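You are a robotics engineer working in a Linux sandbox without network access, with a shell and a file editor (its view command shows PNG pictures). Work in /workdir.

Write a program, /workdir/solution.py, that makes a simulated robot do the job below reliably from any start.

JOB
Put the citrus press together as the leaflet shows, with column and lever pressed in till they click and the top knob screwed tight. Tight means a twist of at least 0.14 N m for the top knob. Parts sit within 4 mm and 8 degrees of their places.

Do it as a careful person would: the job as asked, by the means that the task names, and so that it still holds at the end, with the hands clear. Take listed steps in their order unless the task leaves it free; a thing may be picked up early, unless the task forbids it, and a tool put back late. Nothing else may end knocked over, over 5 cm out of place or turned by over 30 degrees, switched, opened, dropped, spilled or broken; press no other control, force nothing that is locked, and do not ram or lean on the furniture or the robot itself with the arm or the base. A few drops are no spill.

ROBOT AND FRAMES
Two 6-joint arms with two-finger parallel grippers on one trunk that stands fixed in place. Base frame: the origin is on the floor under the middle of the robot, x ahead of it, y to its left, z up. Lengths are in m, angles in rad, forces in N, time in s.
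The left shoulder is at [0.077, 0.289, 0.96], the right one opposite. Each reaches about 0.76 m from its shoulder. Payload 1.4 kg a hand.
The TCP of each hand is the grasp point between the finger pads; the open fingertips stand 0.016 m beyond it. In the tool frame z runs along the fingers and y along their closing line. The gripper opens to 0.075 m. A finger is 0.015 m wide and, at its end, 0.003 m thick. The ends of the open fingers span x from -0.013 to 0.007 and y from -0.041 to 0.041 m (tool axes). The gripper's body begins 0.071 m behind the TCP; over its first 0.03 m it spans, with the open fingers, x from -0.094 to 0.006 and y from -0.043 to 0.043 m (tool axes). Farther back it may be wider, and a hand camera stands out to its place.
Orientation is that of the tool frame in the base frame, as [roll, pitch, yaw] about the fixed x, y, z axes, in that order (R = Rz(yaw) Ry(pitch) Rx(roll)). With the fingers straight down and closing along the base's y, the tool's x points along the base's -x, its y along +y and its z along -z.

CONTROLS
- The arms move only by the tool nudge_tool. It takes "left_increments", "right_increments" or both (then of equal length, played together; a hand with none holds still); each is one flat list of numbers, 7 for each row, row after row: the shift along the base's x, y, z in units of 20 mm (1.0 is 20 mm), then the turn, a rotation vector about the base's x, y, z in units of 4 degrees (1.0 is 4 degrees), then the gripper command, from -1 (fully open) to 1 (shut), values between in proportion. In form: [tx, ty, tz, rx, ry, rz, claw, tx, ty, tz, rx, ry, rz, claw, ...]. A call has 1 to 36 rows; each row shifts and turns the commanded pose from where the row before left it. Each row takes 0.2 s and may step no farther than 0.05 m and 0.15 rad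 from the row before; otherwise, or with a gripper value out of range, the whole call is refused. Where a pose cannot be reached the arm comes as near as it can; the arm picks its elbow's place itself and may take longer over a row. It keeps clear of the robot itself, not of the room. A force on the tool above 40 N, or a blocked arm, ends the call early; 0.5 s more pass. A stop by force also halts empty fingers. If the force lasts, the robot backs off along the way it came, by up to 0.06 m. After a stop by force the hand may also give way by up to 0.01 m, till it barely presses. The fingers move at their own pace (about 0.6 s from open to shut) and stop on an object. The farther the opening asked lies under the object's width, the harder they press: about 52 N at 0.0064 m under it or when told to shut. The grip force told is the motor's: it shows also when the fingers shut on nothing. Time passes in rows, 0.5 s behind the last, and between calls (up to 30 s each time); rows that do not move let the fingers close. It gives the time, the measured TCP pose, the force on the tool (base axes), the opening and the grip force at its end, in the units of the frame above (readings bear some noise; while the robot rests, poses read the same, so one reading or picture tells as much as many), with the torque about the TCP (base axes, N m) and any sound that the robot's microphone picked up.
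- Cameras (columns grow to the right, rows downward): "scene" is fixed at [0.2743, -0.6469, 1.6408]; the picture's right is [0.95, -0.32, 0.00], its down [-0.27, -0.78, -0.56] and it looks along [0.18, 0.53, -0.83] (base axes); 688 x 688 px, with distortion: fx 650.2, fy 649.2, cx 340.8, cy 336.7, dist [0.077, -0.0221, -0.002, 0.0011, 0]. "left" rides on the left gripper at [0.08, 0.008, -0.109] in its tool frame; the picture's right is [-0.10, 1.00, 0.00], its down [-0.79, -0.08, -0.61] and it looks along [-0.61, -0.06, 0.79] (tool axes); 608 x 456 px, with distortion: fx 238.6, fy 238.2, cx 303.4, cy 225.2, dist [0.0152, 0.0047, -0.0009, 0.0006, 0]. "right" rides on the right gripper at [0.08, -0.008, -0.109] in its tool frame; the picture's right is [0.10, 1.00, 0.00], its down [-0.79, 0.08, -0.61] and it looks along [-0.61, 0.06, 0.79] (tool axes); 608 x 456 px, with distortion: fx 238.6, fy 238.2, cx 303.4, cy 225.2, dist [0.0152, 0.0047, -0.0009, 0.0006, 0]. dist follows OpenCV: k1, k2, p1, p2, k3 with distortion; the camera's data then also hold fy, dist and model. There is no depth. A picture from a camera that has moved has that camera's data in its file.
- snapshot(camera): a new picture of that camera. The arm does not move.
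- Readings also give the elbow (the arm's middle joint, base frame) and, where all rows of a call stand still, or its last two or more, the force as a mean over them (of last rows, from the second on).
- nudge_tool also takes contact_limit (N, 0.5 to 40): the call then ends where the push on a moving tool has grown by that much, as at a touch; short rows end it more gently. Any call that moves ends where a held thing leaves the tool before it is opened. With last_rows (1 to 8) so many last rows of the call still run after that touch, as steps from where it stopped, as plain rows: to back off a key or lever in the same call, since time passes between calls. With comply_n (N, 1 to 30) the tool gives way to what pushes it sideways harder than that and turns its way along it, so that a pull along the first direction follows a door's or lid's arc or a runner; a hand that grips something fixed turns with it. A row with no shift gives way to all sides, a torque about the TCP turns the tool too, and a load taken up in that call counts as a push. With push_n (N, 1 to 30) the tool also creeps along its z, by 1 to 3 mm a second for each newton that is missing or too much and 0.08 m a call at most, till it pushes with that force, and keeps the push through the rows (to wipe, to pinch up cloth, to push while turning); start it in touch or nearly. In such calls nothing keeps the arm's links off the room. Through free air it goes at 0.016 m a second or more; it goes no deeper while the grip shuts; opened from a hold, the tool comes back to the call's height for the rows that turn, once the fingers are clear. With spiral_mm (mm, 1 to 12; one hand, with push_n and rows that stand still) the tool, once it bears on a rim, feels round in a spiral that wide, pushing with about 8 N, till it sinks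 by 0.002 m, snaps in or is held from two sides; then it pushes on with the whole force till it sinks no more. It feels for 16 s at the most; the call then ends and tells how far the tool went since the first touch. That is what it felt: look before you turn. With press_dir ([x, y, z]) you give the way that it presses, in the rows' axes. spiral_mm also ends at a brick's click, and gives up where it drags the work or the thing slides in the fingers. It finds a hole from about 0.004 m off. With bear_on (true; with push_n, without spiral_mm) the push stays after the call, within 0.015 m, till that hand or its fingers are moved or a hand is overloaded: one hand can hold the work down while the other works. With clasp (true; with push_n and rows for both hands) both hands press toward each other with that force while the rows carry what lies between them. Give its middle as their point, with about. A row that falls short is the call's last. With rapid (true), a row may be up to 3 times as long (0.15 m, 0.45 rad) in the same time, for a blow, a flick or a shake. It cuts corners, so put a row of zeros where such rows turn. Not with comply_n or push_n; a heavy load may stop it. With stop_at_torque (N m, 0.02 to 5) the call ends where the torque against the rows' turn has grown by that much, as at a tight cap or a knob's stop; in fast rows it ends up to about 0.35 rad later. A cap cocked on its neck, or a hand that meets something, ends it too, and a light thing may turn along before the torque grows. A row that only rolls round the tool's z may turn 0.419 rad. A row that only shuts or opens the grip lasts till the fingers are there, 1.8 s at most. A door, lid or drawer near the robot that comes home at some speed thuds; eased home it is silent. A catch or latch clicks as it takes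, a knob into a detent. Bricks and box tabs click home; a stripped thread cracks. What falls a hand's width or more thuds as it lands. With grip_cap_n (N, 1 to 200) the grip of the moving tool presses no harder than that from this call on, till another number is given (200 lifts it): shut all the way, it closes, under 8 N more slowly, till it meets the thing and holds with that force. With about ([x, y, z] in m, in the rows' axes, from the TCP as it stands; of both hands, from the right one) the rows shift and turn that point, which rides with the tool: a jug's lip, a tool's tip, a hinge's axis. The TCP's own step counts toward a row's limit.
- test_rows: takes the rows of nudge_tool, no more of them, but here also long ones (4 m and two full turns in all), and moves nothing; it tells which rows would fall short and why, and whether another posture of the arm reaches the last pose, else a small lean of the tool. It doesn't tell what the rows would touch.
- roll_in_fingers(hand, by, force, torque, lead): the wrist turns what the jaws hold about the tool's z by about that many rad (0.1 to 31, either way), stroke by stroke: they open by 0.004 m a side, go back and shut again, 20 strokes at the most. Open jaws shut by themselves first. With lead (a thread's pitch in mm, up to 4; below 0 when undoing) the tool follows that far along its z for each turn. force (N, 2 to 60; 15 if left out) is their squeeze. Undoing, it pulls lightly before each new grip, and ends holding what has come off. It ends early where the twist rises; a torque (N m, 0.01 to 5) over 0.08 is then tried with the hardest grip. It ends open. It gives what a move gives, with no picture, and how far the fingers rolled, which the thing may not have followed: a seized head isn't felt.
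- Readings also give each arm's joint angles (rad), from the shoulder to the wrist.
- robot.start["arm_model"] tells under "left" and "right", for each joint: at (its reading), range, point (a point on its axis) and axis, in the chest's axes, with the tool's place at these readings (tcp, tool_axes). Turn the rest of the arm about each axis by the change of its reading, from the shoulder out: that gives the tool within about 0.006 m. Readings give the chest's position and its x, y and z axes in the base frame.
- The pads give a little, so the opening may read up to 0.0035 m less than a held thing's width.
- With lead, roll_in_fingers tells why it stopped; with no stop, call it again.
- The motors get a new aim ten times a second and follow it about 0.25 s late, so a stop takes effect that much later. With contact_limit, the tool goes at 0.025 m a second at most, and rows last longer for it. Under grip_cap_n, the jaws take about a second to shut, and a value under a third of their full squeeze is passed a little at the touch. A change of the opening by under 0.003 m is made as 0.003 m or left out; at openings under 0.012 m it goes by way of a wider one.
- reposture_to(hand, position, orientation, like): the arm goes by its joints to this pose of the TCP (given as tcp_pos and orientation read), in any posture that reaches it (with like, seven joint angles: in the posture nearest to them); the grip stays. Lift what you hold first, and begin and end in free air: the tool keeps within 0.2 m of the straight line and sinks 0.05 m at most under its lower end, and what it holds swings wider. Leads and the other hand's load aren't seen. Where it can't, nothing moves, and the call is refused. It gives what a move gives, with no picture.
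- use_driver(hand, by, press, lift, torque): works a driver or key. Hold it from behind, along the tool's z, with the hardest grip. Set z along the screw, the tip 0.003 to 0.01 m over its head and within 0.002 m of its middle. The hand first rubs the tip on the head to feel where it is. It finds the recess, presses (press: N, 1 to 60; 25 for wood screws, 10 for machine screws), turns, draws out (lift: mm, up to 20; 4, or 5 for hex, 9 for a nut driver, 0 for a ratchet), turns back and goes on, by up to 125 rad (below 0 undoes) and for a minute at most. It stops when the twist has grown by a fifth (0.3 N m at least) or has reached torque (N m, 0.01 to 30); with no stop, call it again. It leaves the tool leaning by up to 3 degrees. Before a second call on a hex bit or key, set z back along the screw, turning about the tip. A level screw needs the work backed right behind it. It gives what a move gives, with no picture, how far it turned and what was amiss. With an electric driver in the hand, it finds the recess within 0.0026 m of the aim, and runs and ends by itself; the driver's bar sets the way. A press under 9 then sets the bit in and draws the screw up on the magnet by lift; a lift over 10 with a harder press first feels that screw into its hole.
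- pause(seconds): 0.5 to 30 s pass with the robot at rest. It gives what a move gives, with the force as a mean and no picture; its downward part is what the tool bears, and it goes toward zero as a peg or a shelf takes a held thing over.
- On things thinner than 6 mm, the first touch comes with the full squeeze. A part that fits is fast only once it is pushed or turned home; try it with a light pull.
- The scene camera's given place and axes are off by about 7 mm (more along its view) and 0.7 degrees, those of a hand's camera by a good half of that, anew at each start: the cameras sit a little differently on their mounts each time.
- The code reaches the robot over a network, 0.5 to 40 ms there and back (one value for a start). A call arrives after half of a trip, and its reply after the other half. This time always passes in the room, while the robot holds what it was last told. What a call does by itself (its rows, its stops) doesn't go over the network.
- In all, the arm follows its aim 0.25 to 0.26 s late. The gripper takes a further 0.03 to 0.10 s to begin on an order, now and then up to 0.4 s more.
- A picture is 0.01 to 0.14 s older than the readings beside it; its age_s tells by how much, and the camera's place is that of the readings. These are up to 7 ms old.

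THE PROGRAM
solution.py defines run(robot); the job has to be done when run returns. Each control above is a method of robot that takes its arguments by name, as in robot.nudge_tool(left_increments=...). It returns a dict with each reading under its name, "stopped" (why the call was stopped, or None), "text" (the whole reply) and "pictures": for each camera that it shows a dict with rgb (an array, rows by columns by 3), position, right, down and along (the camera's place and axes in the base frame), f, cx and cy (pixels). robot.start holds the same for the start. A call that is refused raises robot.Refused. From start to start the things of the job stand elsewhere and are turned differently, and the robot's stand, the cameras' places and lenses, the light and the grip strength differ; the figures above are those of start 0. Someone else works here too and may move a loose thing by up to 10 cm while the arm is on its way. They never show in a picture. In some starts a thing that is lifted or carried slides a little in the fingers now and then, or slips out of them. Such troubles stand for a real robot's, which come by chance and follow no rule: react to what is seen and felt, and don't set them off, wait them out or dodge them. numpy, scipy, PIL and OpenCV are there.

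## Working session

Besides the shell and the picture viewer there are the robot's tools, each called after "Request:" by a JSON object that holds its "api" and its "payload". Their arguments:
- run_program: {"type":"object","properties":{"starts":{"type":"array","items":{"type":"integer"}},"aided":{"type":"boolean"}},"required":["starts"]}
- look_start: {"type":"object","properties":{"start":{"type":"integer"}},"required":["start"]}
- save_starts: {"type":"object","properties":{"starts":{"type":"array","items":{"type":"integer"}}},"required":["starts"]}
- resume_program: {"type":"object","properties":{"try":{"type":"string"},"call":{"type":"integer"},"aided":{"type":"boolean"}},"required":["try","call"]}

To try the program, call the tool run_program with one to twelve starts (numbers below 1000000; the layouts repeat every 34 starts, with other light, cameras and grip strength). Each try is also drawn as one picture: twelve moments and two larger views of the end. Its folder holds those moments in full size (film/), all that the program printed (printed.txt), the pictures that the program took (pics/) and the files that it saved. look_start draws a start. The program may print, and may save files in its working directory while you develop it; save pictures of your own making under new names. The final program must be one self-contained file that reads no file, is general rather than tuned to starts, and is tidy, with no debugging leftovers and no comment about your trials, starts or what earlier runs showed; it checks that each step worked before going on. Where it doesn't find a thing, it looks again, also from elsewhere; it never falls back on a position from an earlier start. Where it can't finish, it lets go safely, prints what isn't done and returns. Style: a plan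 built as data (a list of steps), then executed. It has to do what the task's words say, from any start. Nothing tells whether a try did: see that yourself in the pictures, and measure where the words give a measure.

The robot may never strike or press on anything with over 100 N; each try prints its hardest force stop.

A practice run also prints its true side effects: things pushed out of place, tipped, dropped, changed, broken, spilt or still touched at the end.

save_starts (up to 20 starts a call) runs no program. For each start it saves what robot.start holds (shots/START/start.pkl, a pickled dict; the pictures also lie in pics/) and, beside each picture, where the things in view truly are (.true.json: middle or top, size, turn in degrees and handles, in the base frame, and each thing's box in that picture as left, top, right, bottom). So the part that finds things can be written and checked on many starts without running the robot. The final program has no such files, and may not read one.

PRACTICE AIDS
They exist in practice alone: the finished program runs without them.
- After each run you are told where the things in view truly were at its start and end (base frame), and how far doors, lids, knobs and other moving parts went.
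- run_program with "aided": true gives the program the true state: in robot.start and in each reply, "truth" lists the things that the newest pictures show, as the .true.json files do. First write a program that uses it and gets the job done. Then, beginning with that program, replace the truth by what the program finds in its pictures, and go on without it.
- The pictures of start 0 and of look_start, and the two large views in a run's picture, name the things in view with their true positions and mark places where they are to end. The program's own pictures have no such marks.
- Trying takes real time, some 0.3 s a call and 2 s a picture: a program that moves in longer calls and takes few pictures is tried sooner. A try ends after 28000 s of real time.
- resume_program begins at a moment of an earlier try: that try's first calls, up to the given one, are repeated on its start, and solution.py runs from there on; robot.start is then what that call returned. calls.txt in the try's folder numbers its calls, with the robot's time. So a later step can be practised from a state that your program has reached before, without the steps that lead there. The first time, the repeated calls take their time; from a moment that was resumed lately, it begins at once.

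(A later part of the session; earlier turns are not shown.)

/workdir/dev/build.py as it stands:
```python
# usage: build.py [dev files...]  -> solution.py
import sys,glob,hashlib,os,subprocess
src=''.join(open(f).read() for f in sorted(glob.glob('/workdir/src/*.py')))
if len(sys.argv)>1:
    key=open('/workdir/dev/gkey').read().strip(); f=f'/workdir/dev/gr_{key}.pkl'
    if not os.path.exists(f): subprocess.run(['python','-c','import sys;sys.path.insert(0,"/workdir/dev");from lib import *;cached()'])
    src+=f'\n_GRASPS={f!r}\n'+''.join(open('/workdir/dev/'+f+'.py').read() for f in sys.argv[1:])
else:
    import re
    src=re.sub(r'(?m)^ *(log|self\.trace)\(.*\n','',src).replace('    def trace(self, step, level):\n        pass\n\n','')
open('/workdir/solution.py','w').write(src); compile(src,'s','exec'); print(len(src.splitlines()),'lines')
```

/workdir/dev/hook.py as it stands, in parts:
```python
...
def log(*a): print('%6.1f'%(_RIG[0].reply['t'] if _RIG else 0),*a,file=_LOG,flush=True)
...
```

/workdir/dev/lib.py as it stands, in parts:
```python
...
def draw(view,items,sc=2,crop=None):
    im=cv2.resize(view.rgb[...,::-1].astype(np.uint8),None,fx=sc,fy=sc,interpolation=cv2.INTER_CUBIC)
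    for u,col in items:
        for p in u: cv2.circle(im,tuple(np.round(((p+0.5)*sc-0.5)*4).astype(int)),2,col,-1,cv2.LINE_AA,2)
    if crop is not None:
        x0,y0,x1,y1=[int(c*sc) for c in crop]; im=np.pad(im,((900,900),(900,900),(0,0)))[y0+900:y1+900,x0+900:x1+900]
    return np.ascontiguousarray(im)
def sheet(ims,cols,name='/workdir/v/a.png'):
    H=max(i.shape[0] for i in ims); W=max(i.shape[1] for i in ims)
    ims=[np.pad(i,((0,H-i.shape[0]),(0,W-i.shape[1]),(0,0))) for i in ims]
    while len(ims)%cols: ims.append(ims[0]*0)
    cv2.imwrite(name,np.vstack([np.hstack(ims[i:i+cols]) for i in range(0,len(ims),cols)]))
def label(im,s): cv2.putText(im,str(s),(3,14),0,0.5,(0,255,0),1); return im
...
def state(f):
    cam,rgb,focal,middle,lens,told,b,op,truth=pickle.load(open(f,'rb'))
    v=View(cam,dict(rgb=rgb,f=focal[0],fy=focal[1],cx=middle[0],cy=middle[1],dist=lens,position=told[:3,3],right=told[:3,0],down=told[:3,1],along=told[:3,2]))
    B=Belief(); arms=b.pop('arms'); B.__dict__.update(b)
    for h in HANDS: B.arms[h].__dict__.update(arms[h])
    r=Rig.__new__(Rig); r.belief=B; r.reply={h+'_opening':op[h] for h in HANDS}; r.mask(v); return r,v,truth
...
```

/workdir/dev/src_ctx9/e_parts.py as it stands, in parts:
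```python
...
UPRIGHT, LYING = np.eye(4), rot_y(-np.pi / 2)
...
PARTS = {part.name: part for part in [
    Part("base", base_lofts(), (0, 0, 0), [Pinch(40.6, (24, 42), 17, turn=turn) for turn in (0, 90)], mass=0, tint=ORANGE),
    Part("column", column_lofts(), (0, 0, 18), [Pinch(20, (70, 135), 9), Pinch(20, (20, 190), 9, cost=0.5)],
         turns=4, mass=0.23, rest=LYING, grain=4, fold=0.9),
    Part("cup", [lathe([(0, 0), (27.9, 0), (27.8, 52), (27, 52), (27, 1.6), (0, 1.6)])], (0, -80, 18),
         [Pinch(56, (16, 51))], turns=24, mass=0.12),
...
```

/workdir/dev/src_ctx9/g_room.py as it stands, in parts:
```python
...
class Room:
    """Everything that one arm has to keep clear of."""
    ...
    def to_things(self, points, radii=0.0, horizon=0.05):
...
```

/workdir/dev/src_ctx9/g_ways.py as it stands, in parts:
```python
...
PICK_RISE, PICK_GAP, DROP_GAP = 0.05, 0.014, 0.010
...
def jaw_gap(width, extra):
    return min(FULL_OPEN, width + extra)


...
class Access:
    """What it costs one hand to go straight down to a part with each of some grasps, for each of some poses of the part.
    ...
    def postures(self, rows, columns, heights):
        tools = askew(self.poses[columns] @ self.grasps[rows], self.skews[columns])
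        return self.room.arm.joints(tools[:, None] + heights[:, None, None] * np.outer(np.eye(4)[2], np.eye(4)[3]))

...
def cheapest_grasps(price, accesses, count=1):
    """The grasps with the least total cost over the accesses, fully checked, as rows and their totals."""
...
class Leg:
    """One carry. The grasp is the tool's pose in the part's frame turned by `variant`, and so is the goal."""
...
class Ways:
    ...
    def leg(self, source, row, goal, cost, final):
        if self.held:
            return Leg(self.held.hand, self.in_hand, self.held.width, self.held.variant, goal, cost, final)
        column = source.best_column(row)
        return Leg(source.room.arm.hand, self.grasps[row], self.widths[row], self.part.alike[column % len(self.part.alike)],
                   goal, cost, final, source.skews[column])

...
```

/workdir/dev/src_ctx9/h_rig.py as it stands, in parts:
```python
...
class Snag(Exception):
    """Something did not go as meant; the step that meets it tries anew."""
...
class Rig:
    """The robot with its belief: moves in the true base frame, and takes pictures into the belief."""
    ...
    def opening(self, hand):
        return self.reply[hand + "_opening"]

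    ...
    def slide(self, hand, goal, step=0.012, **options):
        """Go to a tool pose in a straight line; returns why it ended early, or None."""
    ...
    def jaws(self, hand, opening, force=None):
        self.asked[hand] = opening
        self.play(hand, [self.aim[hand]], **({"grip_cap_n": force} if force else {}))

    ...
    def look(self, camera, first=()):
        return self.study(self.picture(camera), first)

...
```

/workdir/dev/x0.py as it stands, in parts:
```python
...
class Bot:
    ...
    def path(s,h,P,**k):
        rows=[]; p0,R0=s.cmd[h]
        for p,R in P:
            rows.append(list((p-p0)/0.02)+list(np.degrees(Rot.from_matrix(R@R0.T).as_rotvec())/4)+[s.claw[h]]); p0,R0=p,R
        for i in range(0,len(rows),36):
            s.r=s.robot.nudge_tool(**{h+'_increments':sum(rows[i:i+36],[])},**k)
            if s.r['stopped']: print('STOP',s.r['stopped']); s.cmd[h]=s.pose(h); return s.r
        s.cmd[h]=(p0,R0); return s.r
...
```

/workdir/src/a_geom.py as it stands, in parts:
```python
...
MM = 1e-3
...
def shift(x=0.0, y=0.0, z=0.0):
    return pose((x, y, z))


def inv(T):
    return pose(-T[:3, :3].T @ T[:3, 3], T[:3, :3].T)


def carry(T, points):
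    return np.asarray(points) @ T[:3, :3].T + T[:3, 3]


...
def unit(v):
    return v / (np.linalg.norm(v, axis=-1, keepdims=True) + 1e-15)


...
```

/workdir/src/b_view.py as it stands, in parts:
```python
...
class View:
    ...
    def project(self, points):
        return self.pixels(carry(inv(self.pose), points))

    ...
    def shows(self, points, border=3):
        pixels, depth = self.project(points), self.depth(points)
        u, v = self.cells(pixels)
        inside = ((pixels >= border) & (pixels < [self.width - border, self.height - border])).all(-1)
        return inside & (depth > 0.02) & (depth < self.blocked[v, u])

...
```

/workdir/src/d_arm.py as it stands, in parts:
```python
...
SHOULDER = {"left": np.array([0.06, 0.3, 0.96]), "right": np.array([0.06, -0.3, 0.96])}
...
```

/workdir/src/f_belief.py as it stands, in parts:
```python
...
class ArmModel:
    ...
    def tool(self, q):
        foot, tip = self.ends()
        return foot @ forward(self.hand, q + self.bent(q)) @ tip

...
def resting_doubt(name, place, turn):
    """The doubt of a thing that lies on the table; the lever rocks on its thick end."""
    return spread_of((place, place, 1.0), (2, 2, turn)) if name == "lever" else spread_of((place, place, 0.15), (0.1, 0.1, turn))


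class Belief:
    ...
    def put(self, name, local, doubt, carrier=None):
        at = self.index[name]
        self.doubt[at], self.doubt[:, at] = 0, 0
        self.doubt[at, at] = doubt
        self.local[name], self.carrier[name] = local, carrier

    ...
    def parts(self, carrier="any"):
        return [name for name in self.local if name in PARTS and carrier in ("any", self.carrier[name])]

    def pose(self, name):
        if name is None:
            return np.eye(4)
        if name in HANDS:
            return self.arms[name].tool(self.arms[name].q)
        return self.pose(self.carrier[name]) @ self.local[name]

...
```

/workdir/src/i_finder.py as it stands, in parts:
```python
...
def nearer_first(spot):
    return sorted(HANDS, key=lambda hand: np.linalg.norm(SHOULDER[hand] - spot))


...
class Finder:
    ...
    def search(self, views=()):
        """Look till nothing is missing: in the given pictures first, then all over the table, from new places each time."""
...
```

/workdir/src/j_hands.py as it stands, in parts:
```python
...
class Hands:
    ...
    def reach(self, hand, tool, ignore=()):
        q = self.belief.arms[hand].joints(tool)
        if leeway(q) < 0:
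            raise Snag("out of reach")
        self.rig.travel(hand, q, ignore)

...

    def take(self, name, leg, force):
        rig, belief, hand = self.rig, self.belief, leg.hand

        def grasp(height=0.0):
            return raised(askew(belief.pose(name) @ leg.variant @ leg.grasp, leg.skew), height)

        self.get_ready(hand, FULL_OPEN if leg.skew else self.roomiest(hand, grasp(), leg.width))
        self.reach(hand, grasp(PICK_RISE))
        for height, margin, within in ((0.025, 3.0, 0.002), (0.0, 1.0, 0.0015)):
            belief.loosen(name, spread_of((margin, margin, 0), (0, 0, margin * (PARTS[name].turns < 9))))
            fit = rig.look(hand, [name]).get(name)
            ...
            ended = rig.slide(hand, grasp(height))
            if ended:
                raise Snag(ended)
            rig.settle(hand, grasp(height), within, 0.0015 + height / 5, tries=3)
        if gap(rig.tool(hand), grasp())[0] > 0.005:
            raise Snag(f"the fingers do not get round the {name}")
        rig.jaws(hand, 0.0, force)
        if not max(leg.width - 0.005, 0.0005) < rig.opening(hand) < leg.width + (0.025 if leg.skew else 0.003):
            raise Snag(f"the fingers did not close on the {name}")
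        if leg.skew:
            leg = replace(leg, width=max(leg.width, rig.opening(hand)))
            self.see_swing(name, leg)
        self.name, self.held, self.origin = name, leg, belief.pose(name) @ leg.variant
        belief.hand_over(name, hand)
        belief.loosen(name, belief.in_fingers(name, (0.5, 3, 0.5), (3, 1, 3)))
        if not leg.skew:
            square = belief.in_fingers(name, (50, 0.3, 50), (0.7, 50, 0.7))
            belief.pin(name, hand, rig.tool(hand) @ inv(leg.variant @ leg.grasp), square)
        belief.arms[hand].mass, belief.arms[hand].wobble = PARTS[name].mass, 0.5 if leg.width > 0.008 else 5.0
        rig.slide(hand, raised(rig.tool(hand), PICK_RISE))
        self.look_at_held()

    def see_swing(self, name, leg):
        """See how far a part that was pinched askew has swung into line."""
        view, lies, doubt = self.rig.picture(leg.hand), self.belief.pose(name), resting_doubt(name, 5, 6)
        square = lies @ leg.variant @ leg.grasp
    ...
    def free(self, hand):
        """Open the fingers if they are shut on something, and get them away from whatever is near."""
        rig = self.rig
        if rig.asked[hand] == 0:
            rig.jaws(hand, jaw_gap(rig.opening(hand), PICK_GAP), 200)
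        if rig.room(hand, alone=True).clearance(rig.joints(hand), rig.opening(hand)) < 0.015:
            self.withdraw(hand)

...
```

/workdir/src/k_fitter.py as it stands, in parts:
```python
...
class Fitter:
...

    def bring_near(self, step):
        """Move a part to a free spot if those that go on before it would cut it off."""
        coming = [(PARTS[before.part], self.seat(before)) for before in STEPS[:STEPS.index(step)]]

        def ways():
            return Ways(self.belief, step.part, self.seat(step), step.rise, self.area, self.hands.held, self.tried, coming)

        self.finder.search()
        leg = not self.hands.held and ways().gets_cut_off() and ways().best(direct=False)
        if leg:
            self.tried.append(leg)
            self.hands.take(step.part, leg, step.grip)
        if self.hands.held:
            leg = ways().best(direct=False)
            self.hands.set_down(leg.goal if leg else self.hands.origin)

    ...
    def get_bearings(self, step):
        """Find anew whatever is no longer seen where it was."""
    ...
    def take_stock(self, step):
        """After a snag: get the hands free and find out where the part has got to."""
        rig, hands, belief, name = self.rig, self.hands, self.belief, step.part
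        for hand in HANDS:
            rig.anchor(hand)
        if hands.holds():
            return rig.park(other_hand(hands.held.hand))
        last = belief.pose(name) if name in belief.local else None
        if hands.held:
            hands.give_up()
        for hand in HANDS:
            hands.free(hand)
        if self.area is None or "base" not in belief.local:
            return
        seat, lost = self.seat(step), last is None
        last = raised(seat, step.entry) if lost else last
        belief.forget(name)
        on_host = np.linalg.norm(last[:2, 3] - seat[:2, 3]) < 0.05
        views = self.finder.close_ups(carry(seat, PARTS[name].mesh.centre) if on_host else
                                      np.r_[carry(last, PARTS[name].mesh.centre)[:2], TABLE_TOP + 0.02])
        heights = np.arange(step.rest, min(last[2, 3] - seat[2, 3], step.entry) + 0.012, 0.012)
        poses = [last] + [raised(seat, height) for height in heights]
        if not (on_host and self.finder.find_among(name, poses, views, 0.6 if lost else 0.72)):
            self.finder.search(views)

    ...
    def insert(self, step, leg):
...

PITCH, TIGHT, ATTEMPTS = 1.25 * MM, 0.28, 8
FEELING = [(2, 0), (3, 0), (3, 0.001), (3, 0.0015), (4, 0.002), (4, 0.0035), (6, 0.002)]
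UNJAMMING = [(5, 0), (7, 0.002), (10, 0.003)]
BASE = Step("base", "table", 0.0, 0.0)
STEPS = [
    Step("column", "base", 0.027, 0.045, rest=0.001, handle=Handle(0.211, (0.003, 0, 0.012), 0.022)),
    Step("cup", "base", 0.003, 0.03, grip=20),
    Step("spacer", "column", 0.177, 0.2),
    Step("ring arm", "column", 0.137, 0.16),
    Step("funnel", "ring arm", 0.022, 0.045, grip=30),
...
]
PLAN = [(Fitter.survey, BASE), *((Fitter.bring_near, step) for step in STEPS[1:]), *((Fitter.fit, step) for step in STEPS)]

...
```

```bash
cd /workdir; python - <<'E'
def sub(f,a,b,n=1):
    s=open('src/'+f).read(); assert s.count(a)==n,(f,a,s.count(a)); open('src/'+f,'w').write(s.replace(a,b))
sub('j_hands.py','''    def take(self, name, leg, force):
        rig, belief, hand = self.rig, self.belief, leg.hand
''','''    def pinch(self, name, leg, force):
        """Bring the fingers round a part, looking on the way, and shut them."""
        rig, belief, hand = self.rig, self.belief, leg.hand
''')
sub('j_hands.py','''            raise Snag(f"the fingers did not close on the {name}")
        if leg.skew:''','''            raise Snag(f"the fingers did not close on the {name}")

    def drag(self, name, leg):
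        """Slide a thing over the table to the leg's goal."""
        rig, belief, hand = self.rig, self.belief, leg.hand
        self.pinch(name, leg, 200)
        start, lay = rig.tool(hand), belief.pose(name)
        rig.slide(hand, leg.goal @ inv(lay) @ start, 0.006)
        belief.put(name, shift(*(rig.tool(hand) - start)[:2, 3]) @ lay, resting_doubt(name, 6, 5))
        self.free(hand)
        for camera in (hand, "scene"):
            rig.look(camera, [name])

    def take(self, name, leg, force):
        rig, belief, hand = self.rig, self.belief, leg.hand
        self.pinch(name, leg, force)
        if leg.skew:''')
sub('k_fitter.py','''    def bring_near(self, step):''','''    def draw_near(self, step):
        """Slide the base a little toward the nearer arm if its socket is at the edge of reach."""
        self.finder.search()
        part, lies = PARTS[step.part], self.belief.pose(step.part)
        hand = nearer_first(lies[:3, 3])[0]
        way, room = (SHOULDER[hand] - lies[:3, 3]) * (1, 1, 0), Room(self.belief, hand, [step.part])
        goal = shift(*DRAWN * unit(way)) @ lies
        if np.linalg.norm(way) > FAR and room.to_things(carry(goal, part.hull)) > 0.008:
            grasps, price, widths = part.grasps
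            ends = [Access(room, grasps, widths, T[None], PICK_RISE, PICK_GAP, 0) for T in (lies, goal)]
            for row, cost in zip(*cheapest_grasps(price, ends)):
                self.hands.drag(step.part, Leg(hand, grasps[row], widths[row], UPRIGHT, goal, cost, True))

    def bring_near(self, step):''')
sub('k_fitter.py','''PITCH, TIGHT, ATTEMPTS = 1.25 * MM, 0.28, 8''','''PITCH, TIGHT, ATTEMPTS = 1.25 * MM, 0.28, 8
FAR, DRAWN = 0.635, 0.04''')
sub('k_fitter.py','''PLAN = [(Fitter.survey, BASE), *((Fitter.bring_near, step) for step in STEPS[1:]), *((Fitter.fit, step) for step in STEPS)]''',
'''PLAN = [(Fitter.survey, BASE), (Fitter.draw_near, BASE), *((Fitter.bring_near, step) for step in STEPS[1:]),
        *((Fitter.fit, step) for step in STEPS)]''')
open('dev/drop.py','w').write('''
# ======================= DEV: drop practice (start numbers 500..999)
import re as _re
_m=_re.search(r'start(\\d+)',os.getcwd()); _START=int(_m.group(1)) if _m else -1
log('cwd',os.getcwd())
_DROP=np.random.default_rng(max(_START,0)); _DROPPED=set()
_WHICH=open('/workdir/dev/dropwhich').read().strip().split(',') if os.path.exists('/workdir/dev/dropwhich') else []
_follow=Rig.follow
def _f(s,hand,postures,**o):
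    held=s.belief.parts(hand)
    if 500<=_START<1000 and held and held[0] in _WHICH and held[0] not in _DROPPED and len(postures)>=9:
        n=held[0]; _DROPPED.add(n); k=max(1,int(len(postures)*_DROP.uniform(0.05,0.65)))
        e=_follow(s,hand,postures[:k],**o)
        if e: return e
        at=carry(s.belief.pose(n),PARTS[n].mesh.centre)
        s.jaws(hand,jaw_gap(s.opening(hand),0.012)); s.jaws(hand,0.0); log('DROPPED',n,'from',at*1e3,'opening',s.opening(hand)*1e3)
        return 'dropped for practice'
    return _follow(s,hand,postures,**o)
Rig.follow=_f
''')
E
echo "column,cup,spacer,ring arm,funnel,strainer,spring,head,buffer,knob,lever" > dev/dropwhich
python dev/build.py hook drop; sed -i 's/SNAG|STOPPED/SNAG|DROPPED|admit.*calls|STOPPED/' dev/sm; cat dev/sm
```

```text
2709 lines
#!/bin/bash
# sm RUNNUMBER : snags of each start
for d in /workdir/runs/$1_start*; do echo "== $(basename $d) $(grep -E 'END' $d/log.txt | tr -s ' ')"; grep -E "SNAG|DROPPED|admit.*calls|STOPPED|Traceback|doubted|REPLY.*(stopped|thud|crack)" $d/log.txt | tr -s ' ' | cut -c1-130; done
```

```bash
cd /workdir; python - <<'E'
def sub(f,a,b,n=1):
    s=open('src/'+f).read(); assert s.count(a)==n,(f,a,s.count(a)); open('src/'+f,'w').write(s.replace(a,b))
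sub('k_fitter.py','''if self.area is None or "base" not in belief.local:''','''if step is BASE:''')
sub('k_fitter.py','''edge of reach."""
        self.finder.search()
''','''edge of reach."""
        self.get_bearings(step)
''')
E
python dev/build.py hook drop; sed -i 's/|admit.\*calls//' dev/sm
```

```text
2709 lines
```

Request:
{"api": "run_program", "payload": {"starts": [49,63,512,513,516,528]}}

```text
start 49: the program ran to its end; ended at 1643 s after 838 calls; force stops 0; side effects: none; picture: runs/046_start49/film.png
truly, at the start (base frame, m): press base middle [0.53, -0.07, 0.762], turned -90.0 degrees; juice cup middle [0.308, 0.001, 0.766], turned -142.0 degrees; square spacer middle [0.377, -0.139, 0.76], turned -77.0 degrees; ring arm middle [0.463, 0.104, 0.753], turned -98.0 degrees; juice funnel middle [0.528, -0.243, 0.761], turned -84.0 degrees; strainer cone middle [0.37, -0.252, 0.76], turned 81.0 degrees; return spring middle [0.359, -0.08, 0.764], turned 81.0 degrees; press head middle [0.523, -0.425, 0.762], turned 4.0 degrees; rubber buffer middle [0.52, 0.227, 0.748], turned 17.0 degrees; square column middle [0.34, 0.192, 0.75], turned 89.0 degrees; top knob middle [0.608, -0.236, 0.752], turned 173.0 degrees; press lever middle [0.753, -0.355, 0.751], turned 159.0 degrees
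truly, at the end (base frame, m): press base middle [0.531, -0.069, 0.762], turned -91.0 degrees; juice cup middle [0.504, -0.069, 0.784], turned -155.0 degrees; square spacer middle [0.586, -0.07, 0.805], turned -90.0 degrees; ring arm middle [0.535, -0.069, 0.837], turned -91.0 degrees; juice funnel middle [0.506, -0.069, 0.837], turned -59.0 degrees; strainer cone middle [0.506, -0.069, 0.866], turned 66.0 degrees; return spring middle [0.585, -0.069, 0.877], turned 76.0 degrees; press head middle [0.539, -0.077, 0.922], turned -91.0 degrees; rubber buffer middle [0.586, -0.07, 0.954], turned -90.0 degrees; square column middle [0.585, -0.07, 0.866], turned -1.0 degrees; top knob middle [0.585, -0.07, 0.974], turned -177.0 degrees; press lever middle [0.753, -0.355, 0.751], turned 159.0 degrees
column: the column is not on its seat
column: not found: column
spring: the spring does not go in
head: the head is not where it was
head: the head is not where it was
lever: no way to bring the lever to its seat
lever: no way to bring the lever to its seat
lever: no way to bring the lever to its seat
lever: no way to bring the lever to its seat
lever: no way to bring the lever to its seat
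lever: no way to bring the lever to its seat
lever: no way to bring the lever to its seat
lever: no way to bring the lever to its seat
Stopped: the lever gives too much trouble. Not mounted: lever.

start 63: the program ran to its end; ended at 1433 s after 848 calls; force stops 0; side effects: none; picture: runs/046_start63/film.png
truly, at the start (base frame, m): press base middle [0.626, -0.04, 0.762], turned -109.0 degrees; juice cup middle [0.476, -0.304, 0.766], turned -53.0 degrees; square spacer middle [0.392, 0.097, 0.76], turned -41.0 degrees; ring arm middle [0.543, 0.205, 0.753], turned -151.0 degrees; juice funnel middle [0.427, -0.187, 0.761], turned 119.0 degrees; strainer cone middle [0.463, -0.413, 0.76], turned 111.0 degrees; return spring middle [0.439, -0.048, 0.764], turned 38.0 degrees; press head middle [0.544, -0.557, 0.762], turned -52.0 degrees; rubber buffer middle [0.662, 0.149, 0.748], turned 143.0 degrees; square column middle [0.442, 0.17, 0.75], turned 89.0 degrees; top knob middle [0.566, -0.29, 0.752], turned -2.0 degrees; press lever middle [0.692, -0.405, 0.751], turned 154.0 degrees
truly, at the end (base frame, m): press base middle [0.603, -0.047, 0.762], turned -109.0 degrees; juice cup middle [0.579, -0.038, 0.784], turned -24.0 degrees; square spacer middle [0.656, -0.065, 0.805], turned -109.0 degrees; ring arm middle [0.607, -0.048, 0.838], turned -109.0 degrees; juice funnel middle [0.58, -0.038, 0.837], turned 127.0 degrees; strainer cone middle [0.579, -0.037, 0.866], turned 120.0 degrees; return spring middle [0.656, -0.065, 0.876], turned 13.0 degrees; press head middle [0.609, -0.057, 0.922], turned -109.0 degrees; rubber buffer middle [0.655, -0.064, 0.953], turned -109.0 degrees; square column middle [0.655, -0.065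, 0.866], turned -19.0 degrees; top knob middle [0.655, -0.065, 0.974], turned 7.0 degrees; press lever middle [0.642, -0.101, 0.983], turned 66.0 degrees
head: the head is not where it was
head: the head is not where it was
head: the head is not where it was
head: the head is not where it was
head: the head is not where it was
head: the head is not where it was

start 512: the program ran to its end; ended at 1062 s after 419 calls; force stops 0; side effects: none; picture: runs/046_start512/film.png
truly, at the start (base frame, m): press base middle [0.505, -0.116, 0.762], turned -87.0 degrees; juice cup middle [0.307, -0.147, 0.766], turned 140.0 degrees; square spacer middle [0.438, 0.102, 0.76], turned 88.0 degrees; ring arm middle [0.481, 0.191, 0.753], turned -103.0 degrees; juice funnel middle [0.545, -0.262, 0.761], turned 118.0 degrees; strainer cone middle [0.379, -0.256, 0.76], turned -50.0 degrees; return spring middle [0.632, 0.026, 0.764], turned -124.0 degrees; press head middle [0.444, -0.448, 0.762], turned 154.0 degrees; rubber buffer middle [0.405, 0.009, 0.748], turned -28.0 degrees; square column middle [0.314, 0.033, 0.75], turned 99.0 degrees; top knob middle [0.66, -0.213, 0.752], turned -11.0 degrees; press lever middle [0.6, -0.46, 0.751], turned -173.0 degrees
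truly, at the end (base frame, m): press base middle [0.505, -0.116, 0.762], turned -87.0 degrees; juice cup middle [0.48, -0.117, 0.784], turned 156.0 degrees; square spacer middle [0.695, -0.06, 0.755], turned -1.0 degrees; ring arm middle [0.481, 0.191, 0.753], turned -103.0 degrees; juice funnel middle [0.545, -0.262, 0.761], turned 118.0 degrees; strainer cone middle [0.379, -0.256, 0.76], turned -50.0 degrees; return spring middle [0.699, 0.007, 0.758], turned 144.0 degrees; press head middle [0.444, -0.448, 0.762], turned 154.0 degrees; rubber buffer middle [0.405, 0.009, 0.748], turned -28.0 degrees; square column middle [0.56, -0.113, 0.866], turned -87.0 degrees; top knob middle [0.66, -0.213, 0.752], turned -11.0 degrees; press lever middle [0.6, -0.46, 0.751], turned -173.0 degrees
column: dropped for practice
spacer: dropped for practice
spacer: no way to bring the spacer to its seat
spacer: not found: spring
spacer: no way to bring the spacer to its seat
spacer: not found: spring
spacer: no way to bring the spacer to its seat
spacer: no way to bring the spacer to its seat
spacer: no way to bring the spacer to its seat
Stopped: the spacer gives too much trouble. Not mounted: spacer, ring arm, funnel, strainer, spring, head, buffer, knob, lever.

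start 513: the program ran to its end; ended at 2297 s after 1191 calls; force stops 0; side effects: none; picture: runs/046_start513/film.png
truly, at the start (base frame, m): press base middle [0.432, -0.039, 0.762], turned -79.0 degrees; juice cup middle [0.432, -0.218, 0.766], turned 128.0 degrees; square spacer middle [0.46, 0.1, 0.76], turned -71.0 degrees; ring arm middle [0.384, 0.249, 0.753], turned 176.0 degrees; juice funnel middle [0.257, -0.044, 0.761], turned 10.0 degrees; strainer cone middle [0.542, -0.185, 0.76], turned 159.0 degrees; return spring middle [0.619, 0.085, 0.764], turned 47.0 degrees; press head middle [0.413, -0.349, 0.762], turned 12.0 degrees; rubber buffer middle [0.537, 0.166, 0.748], turned -112.0 degrees; square column middle [0.272, 0.222, 0.75], turned 104.0 degrees; top knob middle [0.249, -0.24, 0.752], turned 52.0 degrees; press lever middle [0.538, -0.326, 0.751], turned -166.0 degrees
truly, at the end (base frame, m): press base middle [0.432, -0.04, 0.762], turned -78.0 degrees; juice cup middle [0.407, -0.046, 0.784], turned 152.0 degrees; square spacer middle [0.487, -0.029, 0.805], turned 12.0 degrees; ring arm middle [0.436, -0.04, 0.837], turned -78.0 degrees; juice funnel middle [0.407, -0.046, 0.836], turned 17.0 degrees; strainer cone middle [0.406, -0.046, 0.865], turned 156.0 degrees; return spring middle [0.486, -0.029, 0.877], turned 28.0 degrees; press head middle [0.429, -0.36, 0.762], turned 8.0 degrees; rubber buffer middle [0.537, 0.166, 0.748], turned -112.0 degrees; square column middle [0.486, -0.029, 0.866], turned -78.0 degrees; top knob middle [0.249, -0.24, 0.752], turned 52.0 degrees; press lever middle [0.56, -0.358, 0.751], turned 174.0 degrees
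column: dropped for practice
spacer: dropped for practice
spacer: the spacer slipped out of the fingers
ring arm: dropped for practice
funnel: dropped for practice
strainer: dropped for practice
spring: dropped for practice
spring: the spring does not go in
spring: the spring does not go in
head: dropped for practice
head: not found: head
head: not found: head
head: not found: head
head: not found: head
head: not found: head
head: not found: head
head: not found: head
Stopped: the head gives too much trouble. Not mounted: head, buffer, knob, lever.

start 516: the program ran to its end; ended at 492 s after 267 calls; force stops 1, the hardest at 40 N; side effects: press column is still touched; picture: runs/046_start516/film.png
truly, at the start (base frame, m): press base middle [0.464, -0.112, 0.762], turned 76.0 degrees; juice cup middle [0.523, -0.291, 0.766], turned 115.0 degrees; square spacer middle [0.318, 0.159, 0.76], turned -88.0 degrees; ring arm middle [0.542, 0.056, 0.753], turned 89.0 degrees; juice funnel middle [0.291, -0.165, 0.761], turned 95.0 degrees; strainer cone middle [0.263, -0.473, 0.76], turned 114.0 degrees; return spring middle [0.474, 0.213, 0.764], turned -11.0 degrees; press head middle [0.382, -0.341, 0.762], turned -3.0 degrees; rubber buffer middle [0.245, -0.078, 0.748], turned -18.0 degrees; square column middle [0.393, 0.139, 0.75], turned 85.0 degrees; top knob middle [0.649, -0.412, 0.752], turned 63.0 degrees; press lever middle [0.48, -0.447, 0.751], turned 172.0 degrees
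truly, at the end (base frame, m): press base middle [0.59, 0.026, 0.784], turned 110.0 degrees; juice cup middle [0.523, -0.291, 0.766], turned 115.0 degrees; square spacer middle [0.318, 0.159, 0.76], turned -88.0 degrees; ring arm middle [0.532, 0.117, 0.753], turned 117.0 degrees; juice funnel middle [0.291, -0.165, 0.761], turned 95.0 degrees; strainer cone middle [0.263, -0.473, 0.76], turned 114.0 degrees; return spring middle [0.474, 0.213, 0.764], turned -11.0 degrees; press head middle [0.382, -0.341, 0.762], turned -3.0 degrees; rubber buffer middle [0.245, -0.078, 0.748], turned -18.0 degrees; square column middle [0.521, 0.054, 0.873], turned 20.0 degrees; top knob middle [0.649, -0.412, 0.752], turned 63.0 degrees; press lever middle [0.48, -0.447, 0.751], turned 172.0 degrees; press leaflet middle [0.764, -0.108, 0.873], turned -92.0 degrees
column: the column is not where it was
column: dropped for practice
column: the column jams
column: the column jams
column: the column jams
column: the column jams
column: the column jams
column: the column jams
Stopped: the column gives too much trouble. Not mounted: column, cup, spacer, ring arm, funnel, strainer, spring, head, buffer, knob, lever.

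start 528: the program ran to its end; ended at 1247 s after 578 calls; force stops 0; side effects: press knob on the floor; picture: runs/046_start528/film.png
truly, at the start (base frame, m): press base middle [0.359, -0.058, 0.762], turned 94.0 degrees; juice cup middle [0.542, 0.035, 0.766], turned -165.0 degrees; square spacer middle [0.501, -0.046, 0.76], turned -51.0 degrees; ring arm middle [0.455, 0.196, 0.753], turned 40.0 degrees; juice funnel middle [0.494, -0.211, 0.761], turned 57.0 degrees; strainer cone middle [0.284, -0.408, 0.76], turned 21.0 degrees; return spring middle [0.671, 0.157, 0.764], turned 106.0 degrees; press head middle [0.44, -0.438, 0.762], turned -61.0 degrees; rubber buffer middle [0.596, -0.059, 0.748], turned -129.0 degrees; square column middle [0.294, 0.165, 0.75], turned 78.0 degrees; top knob middle [0.385, 0.076, 0.752], turned -144.0 degrees; press lever middle [0.577, -0.37, 0.751], turned 162.0 degrees
truly, at the end (base frame, m): press base middle [0.359, -0.058, 0.762], turned 94.0 degrees; juice cup middle [0.542, 0.035, 0.766], turned -165.0 degrees; square spacer middle [0.501, -0.046, 0.76], turned -51.0 degrees; ring arm middle [0.455, 0.196, 0.753], turned 40.0 degrees; juice funnel middle [0.494, -0.211, 0.761], turned 57.0 degrees; strainer cone middle [0.284, -0.408, 0.76], turned 21.0 degrees; return spring middle [0.671, 0.157, 0.764], turned 106.0 degrees; press head middle [0.44, -0.438, 0.762], turned -61.0 degrees; rubber buffer middle [0.596, -0.059, 0.748], turned -129.0 degrees; square column middle [0.345, -0.14, 0.765], turned 165.0 degrees; press lever middle [0.577, -0.37, 0.751], turned 162.0 degrees
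column: dropped for practice
column: not found: column
column: not found: knob
column: not found: knob
column: not found: column, knob
column: not found: knob
column: not found: knob
column: not found: knob
Stopped: the column gives too much trouble. Not mounted: column, cup, spacer, ring arm, funnel, strainer, spring, head, buffer, knob, lever.
```

```bash
cd /workdir; W=110 dev/lg 046_start516 "DROPPED" 62 | grep -v settle
```

```text
 169.6 DROPPED column from [392.3 53.1 797.8] opening 0.0
 169.6 SNAG dropped for practice
 195.1 admit column [391.3 58.2 750. ] up [1. 0. 0.] calls 0
 203.2 look 89 left lea:0.63/0.7 rin:0.78/2.7 col:0.67/0.9 spa:0.87/0.8 spr:0.55/0.2
 213.6 look 92 right bas:0.74/1.4 rin:0.84/0.9 fun:0.75/0.8 col:0.60/0.6 spr:0.35/0.4 buf:0.82/0.2 spa:0.76/0.
 213.6 stud [6. 5.3] [735212.2 870368.8]
 213.6 search done calls 5
 213.6 look 93 scene lea:0.52/1.1 bas:0.74/0.1 hea:0.60/0.3 rin:0.81/0.3 cup:0.63/0.2 str:0.84/0.2 fun:0.77/0.
 213.6 best column left skew 0 cost 1.4 final True w 20 at [ 0. -17. 112.] pick (81, -35) place (-14, 55) [ 411.3 -102.4] calls 0
 226.7 look 97 left bas:0.69/0.9 rin:0.82/0.6 spa:0.78/0.6 col:0.68/0.3 lea:0.69/1.4
 228.2 look 99 left bas:0.67/0.5 rin:0.81/0.6 col:0.65/0.3 spa:0.74/0.3
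 232.9 look 104 left bas:0.62/2.7 rin:0.80/1.2 spa:0.77/0.6 lea:0.70/0.2 col:0.54/1.2
 232.9 take column opening 19.7 inhand [ 0.1 1.7 -1.6 0.2 0.2 -0.1] F [-1.4 0.1 -6. ] dz 13.4 calls 11
 232.9 best column left skew 0 cost 0.1 final True w 20 at [ 0.1 -15.3 110.4] pick (81, -35) place (-14, 55) [ 411.3 -102.4] calls 0
 240.4 look 106 left lea:0.64/3.5 bas:0.62/3.4 hea:0.54/3.0 rin:0.74/2.7 cup:0.66/1.2 col:0.73/2.1 lev:0.68/0.
 241.7 look 108 left lea:0.57/2.6 bas:0.58/1.4 hea:0.54/1.7 rin:0.75/1.9 cup:0.72/0.5 lev:0.66/0.3 col:0.76/0.
 247.7 watch True [ -42.4 -266.7 74.3] calls 1
 247.7 look 110 right lea:0.66/2.6 bas:0.68/1.5 fun:0.70/0.9 rin:0.73/1.0 col:0.63/1.8 spa:0.63/0.5 spr!:0.23/
 252.4 z 26 off [ 1. 1. 25.6 0. 0. 0.1] F [ 0.5 -3.4 0. ] push 0
 253.3 z 21 off [ 0.2 -0.2 23.2 0.1 -0.1 0.2] F [ 1.3 -1.9 -1.1] push 2
 254.3 z 21 off [ 0.4 0. 17.2 0.3 -0.1 0.1] F [ 2. -0.9 -1.4] push 3
 255.4 z 1 off [ 2.7 0.3 11.3 0. -0.5 0.1] F [-2.2 -0.1 3.7] push 0
 256.3 z 9 off [ 1.5 -1.5 12.7 -0.1 -0.7 0.1] F [0.5 0.6 4. ] push 5
 258.9 z 9 off [ 2.3 -1.1 12.7 -0.6 -1.1 0.6] F [-0.8 0.9 4.3] push 7
 262.2 z 9 off [ 2. -2.4 13.6 -0.8 -1.3 0.7] F [ 0.7 -0.8 7.9] push 10
 262.2 SNAG the column jams
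 268.9 look 125 scene lea:0.79/1.2 bas:0.73/0.1 hea:0.62/0.2 rin:0.79/0.2 fun:0.79/0.2 cup:0.62/0.2 lev:0.66/0
 271.1 best column left skew 0 cost 0.1 final True w 20 at [ -0. -17.8 112.8] pick (-13, 55) place (-14, 55) [ 411.5 -102.2] calls 0
 272.2 look 128 left lea:0.81/2.0 bas:0.61/2.4 hea:0.63/1.2 rin:0.81/0.5 cup:0.69/0.6 col:0.76/0.9 lev:0.67/0.
 273.5 look 130 left lea:0.74/1.3 bas:0.60/1.0 hea:0.61/0.6 rin:0.80/0.6 cup:0.73/0.2 lev:0.69/0.4 col:0.78/0.
 279.5 watch True [ -41.5 -266.2 72.9] calls 1
 279.5 look 132 right lea:0.85/1.8 bas:0.69/1.5 fun:0.70/1.0 rin:0.75/0.7 col:0.61/1.7 spa:0.69/0.5 spr!:0.26/
 284.7 z 26 off [ 1.1 -1.7 28.2 -0.5 -0.2 -0. ] F [ 0.1 -0.1 -0.9] push 0
 285.6 z 21 off [-0.3 0.3 24.4 -0.1 0.1 0.1] F [ 0.2 -1.4 -1.4] push 2
 286.6 z 21 off [-0.6 -0.5 20.1 0. 0.3 0. ] F [ 0.9 -0.7 0. ] push 3
 287.7 z 1 off [ 1. -0.1 10.3 -0. -0.4 0. ] F [-1.9 1.5 4.7] push 0
 288.6 z 9 off [ 1.7 -1. 12.2 -0.2 -0.6 0. ] F [ 0. -1.4 2.7] push 5
 291.2 z 9 off [ 2. -1.1 12.1 -0.6 -0.8 0.2] F [-0.6 0.7 5.5] push 7
 294.5 z 9 off [ 2.1 -1.5 13.2 -0.8 -1. 0.2] F [ 0.3 -1.2 7.2] push 10
 294.5 SNAG the column jams
 301.2 look 148 scene lea:0.80/0.7 bas:0.72/0.1 hea:0.62/0.2 rin:0.80/0.2 fun:0.79/0.2 cup:0.63/0.2 lev:0.66/0
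 303.2 by_table column left cost 2.9 calls 0
 303.2 best column left skew 0 cost 2.9 final False w 20 at [ -0. -18.5 113. ] pick (-14, 55) place (60, -35) [325.4 -41.7] calls 0
 312.4 look 151 left bas:0.64/1.4 rin:0.80/0.8 lea:0.78/2.2 spa:0.75/1.2 col:0.52/1.5
 319.0 look 158 left bas:0.66/2.9 lea:0.98/0.6 rin:0.80/1.1 spa:0.72/1.3 col:0.69/0.5 buf:0.93/0.3
 319.0 best column left skew 0 cost 1.6 final True w 20 at [ -0. 17. 112.] pick (60, -35) place (-14, 55) [ 411.2 -102.1] calls 0
 322.0 look 161 left bas:0.52/3.5 lea:0.93/1.1 rin:0.73/1.6 spa:0.73/1.7 col:0.67/0.3
 324.2 look 164 left bas:0.59/1.4 rin:0.80/0.7 spa:0.76/0.6 col:0.66/0.6 lea:0.85/0.9
 328.1 look 168 left bas:0.42/3.3 lea:0.81/0.9 rin:0.63/1.8 spa:0.69/2.6 col:0.53/0.4
 328.1 take column opening 19.7 inhand [-0. 0.4 -0.2 0.3 0. 0. ] F [ 6.7 -1.7 -4. ] dz 11.6 calls 10
 328.1 best column left skew 0 cost 0.1 final True w 20 at [ -0. 17.4 111.8] pick (60, -35) place (-14, 55) [ 411.3 -102.1] calls 0
 335.6 look 170 left lea:0.85/2.0 bas:0.61/1.8 hea:0.62/1.4 rin:0.67/3.4 cup:0.68/0.5 col:0.75/1.7 lev:0.66/0.
 336.9 look 172 left lea:0.84/1.2 bas:0.63/0.6 hea:0.62/0.7 rin:0.71/1.9 cup:0.68/0.4 lev:0.66/0.5 col:0.75/0.
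 342.9 watch True [ -41.5 -266.3 72.7] calls 1
 342.9 look 174 right lea:0.86/1.4 bas:0.67/0.9 fun:0.70/1.2 rin:0.73/1.2 col:0.60/2.1 spa:0.70/0.4 spr!:0.28/
```

View /workdir/runs/046_start516/film.png

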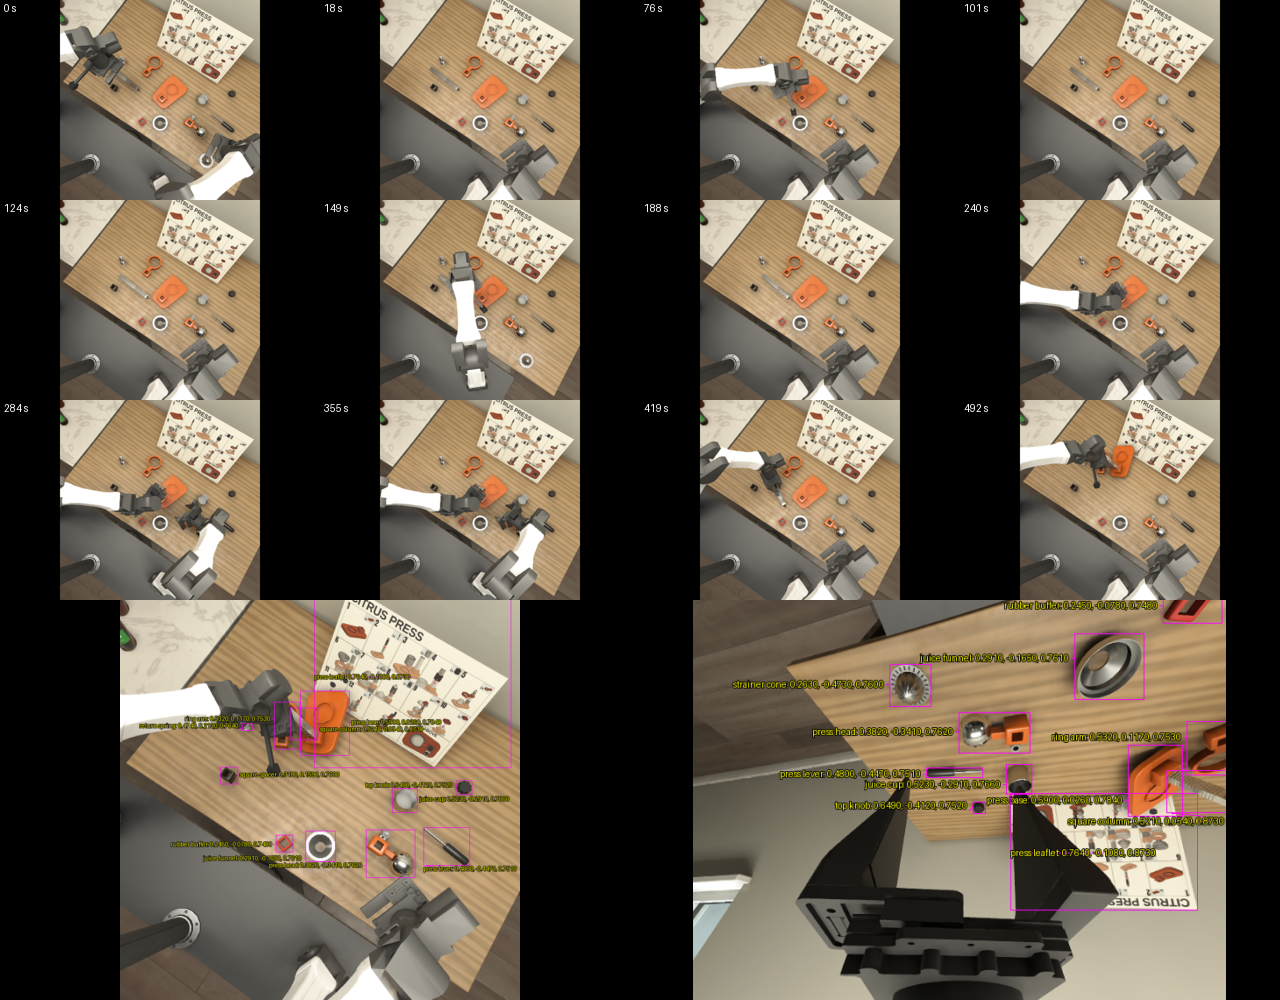

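```bash
cd /workdir; grep -H " stud " runs/04[0-6]*/log.txt runs/03[5-9]*/log.txt | sed -E 's/runs\/([0-9]+)_start([0-9]+)\/log.txt: *([0-9.]+) stud/\1_\2/; s/\] \[.*/]/; s/  +/ /g' | paste -sd' ' | fold -w 200; python - <<'E'
import sys; sys.path.insert(0,'/workdir/dev')
from lib import *
ims=[]
for f in ['0089_left','0092_right','0097_left','0104_left','0108_left','0110_right']:
    r,v,t=state(f'/workdir/runs/046_start516/o/{f}.pkl'); T=r.belief.pose('column')
    for e in (0,0.204):
        p=v.project(carry(T,np.array([(0,0,e)])))[0]
        if v.shows(carry(T,np.array([(0,0,e)])))[0]: ims.append(label(draw(v,[([p],(0,255,0))],5,(p[0]-22,p[1]-22,p[0]+22,p[1]+22)),f'{f} {e}'))
sheet(ims,6)
E
```

```text
041_40 [2.4 9.8] 041_43 [11. 3.6] 041_44 [4. 9.4] 041_45 [6.4 9.1] 041_46 [4.7 6.3] 041_46 [3.9 7.6] 041_47 [2.7 8.6] 041_50 [11.5 1.8] 041_51 [5.2 7.6] 044_18 [ 2.1 10.7] 044_19 [ 5.7 10. ] 044_20 [ 
2.5 11.1] 044_22 [ 2.5 10.7] 044_23 [ 3.3 10.6] 044_24 [3.8 9.3] 044_25 [ 4.7 12.1] 044_26 [ 2.5 11.4] 045_19 [6.6 9.2] 045_53 [4.2 9.8] 045_59 [ 1.5 12. ] 045_61 [ 4.7 11. ] 045_64 [ 4.1 10.8] 045_64
 [3.2 9.5] 045_65 [ 5. 11.3] 045_66 [2.8 9.3] 045_67 [6.1 7.6] 045_67 [ 0.6 11.3] 046_49 [7.1 8.7] 046_512 [7.9 2.7] 046_512 [4.5 8.2] 046_513 [ 5.3 10.5] 046_513 [3.2 8.3] 046_516 [3.3 9.1] 046_516 [
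4. 8.7] 046_516 [6. 5.3] 046_528 [2.8 8.7] 046_528 [-1.3 5. ] 046_528 [ 8.1 -0.3] 046_528 [-0.3 5.1] 046_528 [-0.7 7.7] 046_528 [10.2 0.2] 046_63 [ 3.3 11.3] 035_0 [ 5.7 12. ] 035_1 [2.7 9.5] 035_14 [
 3.1 12.8] 035_21 [ 4.5 10.7] 035_28 [ 5.3 13.5] 035_7 [ 4.4 13.7]
```

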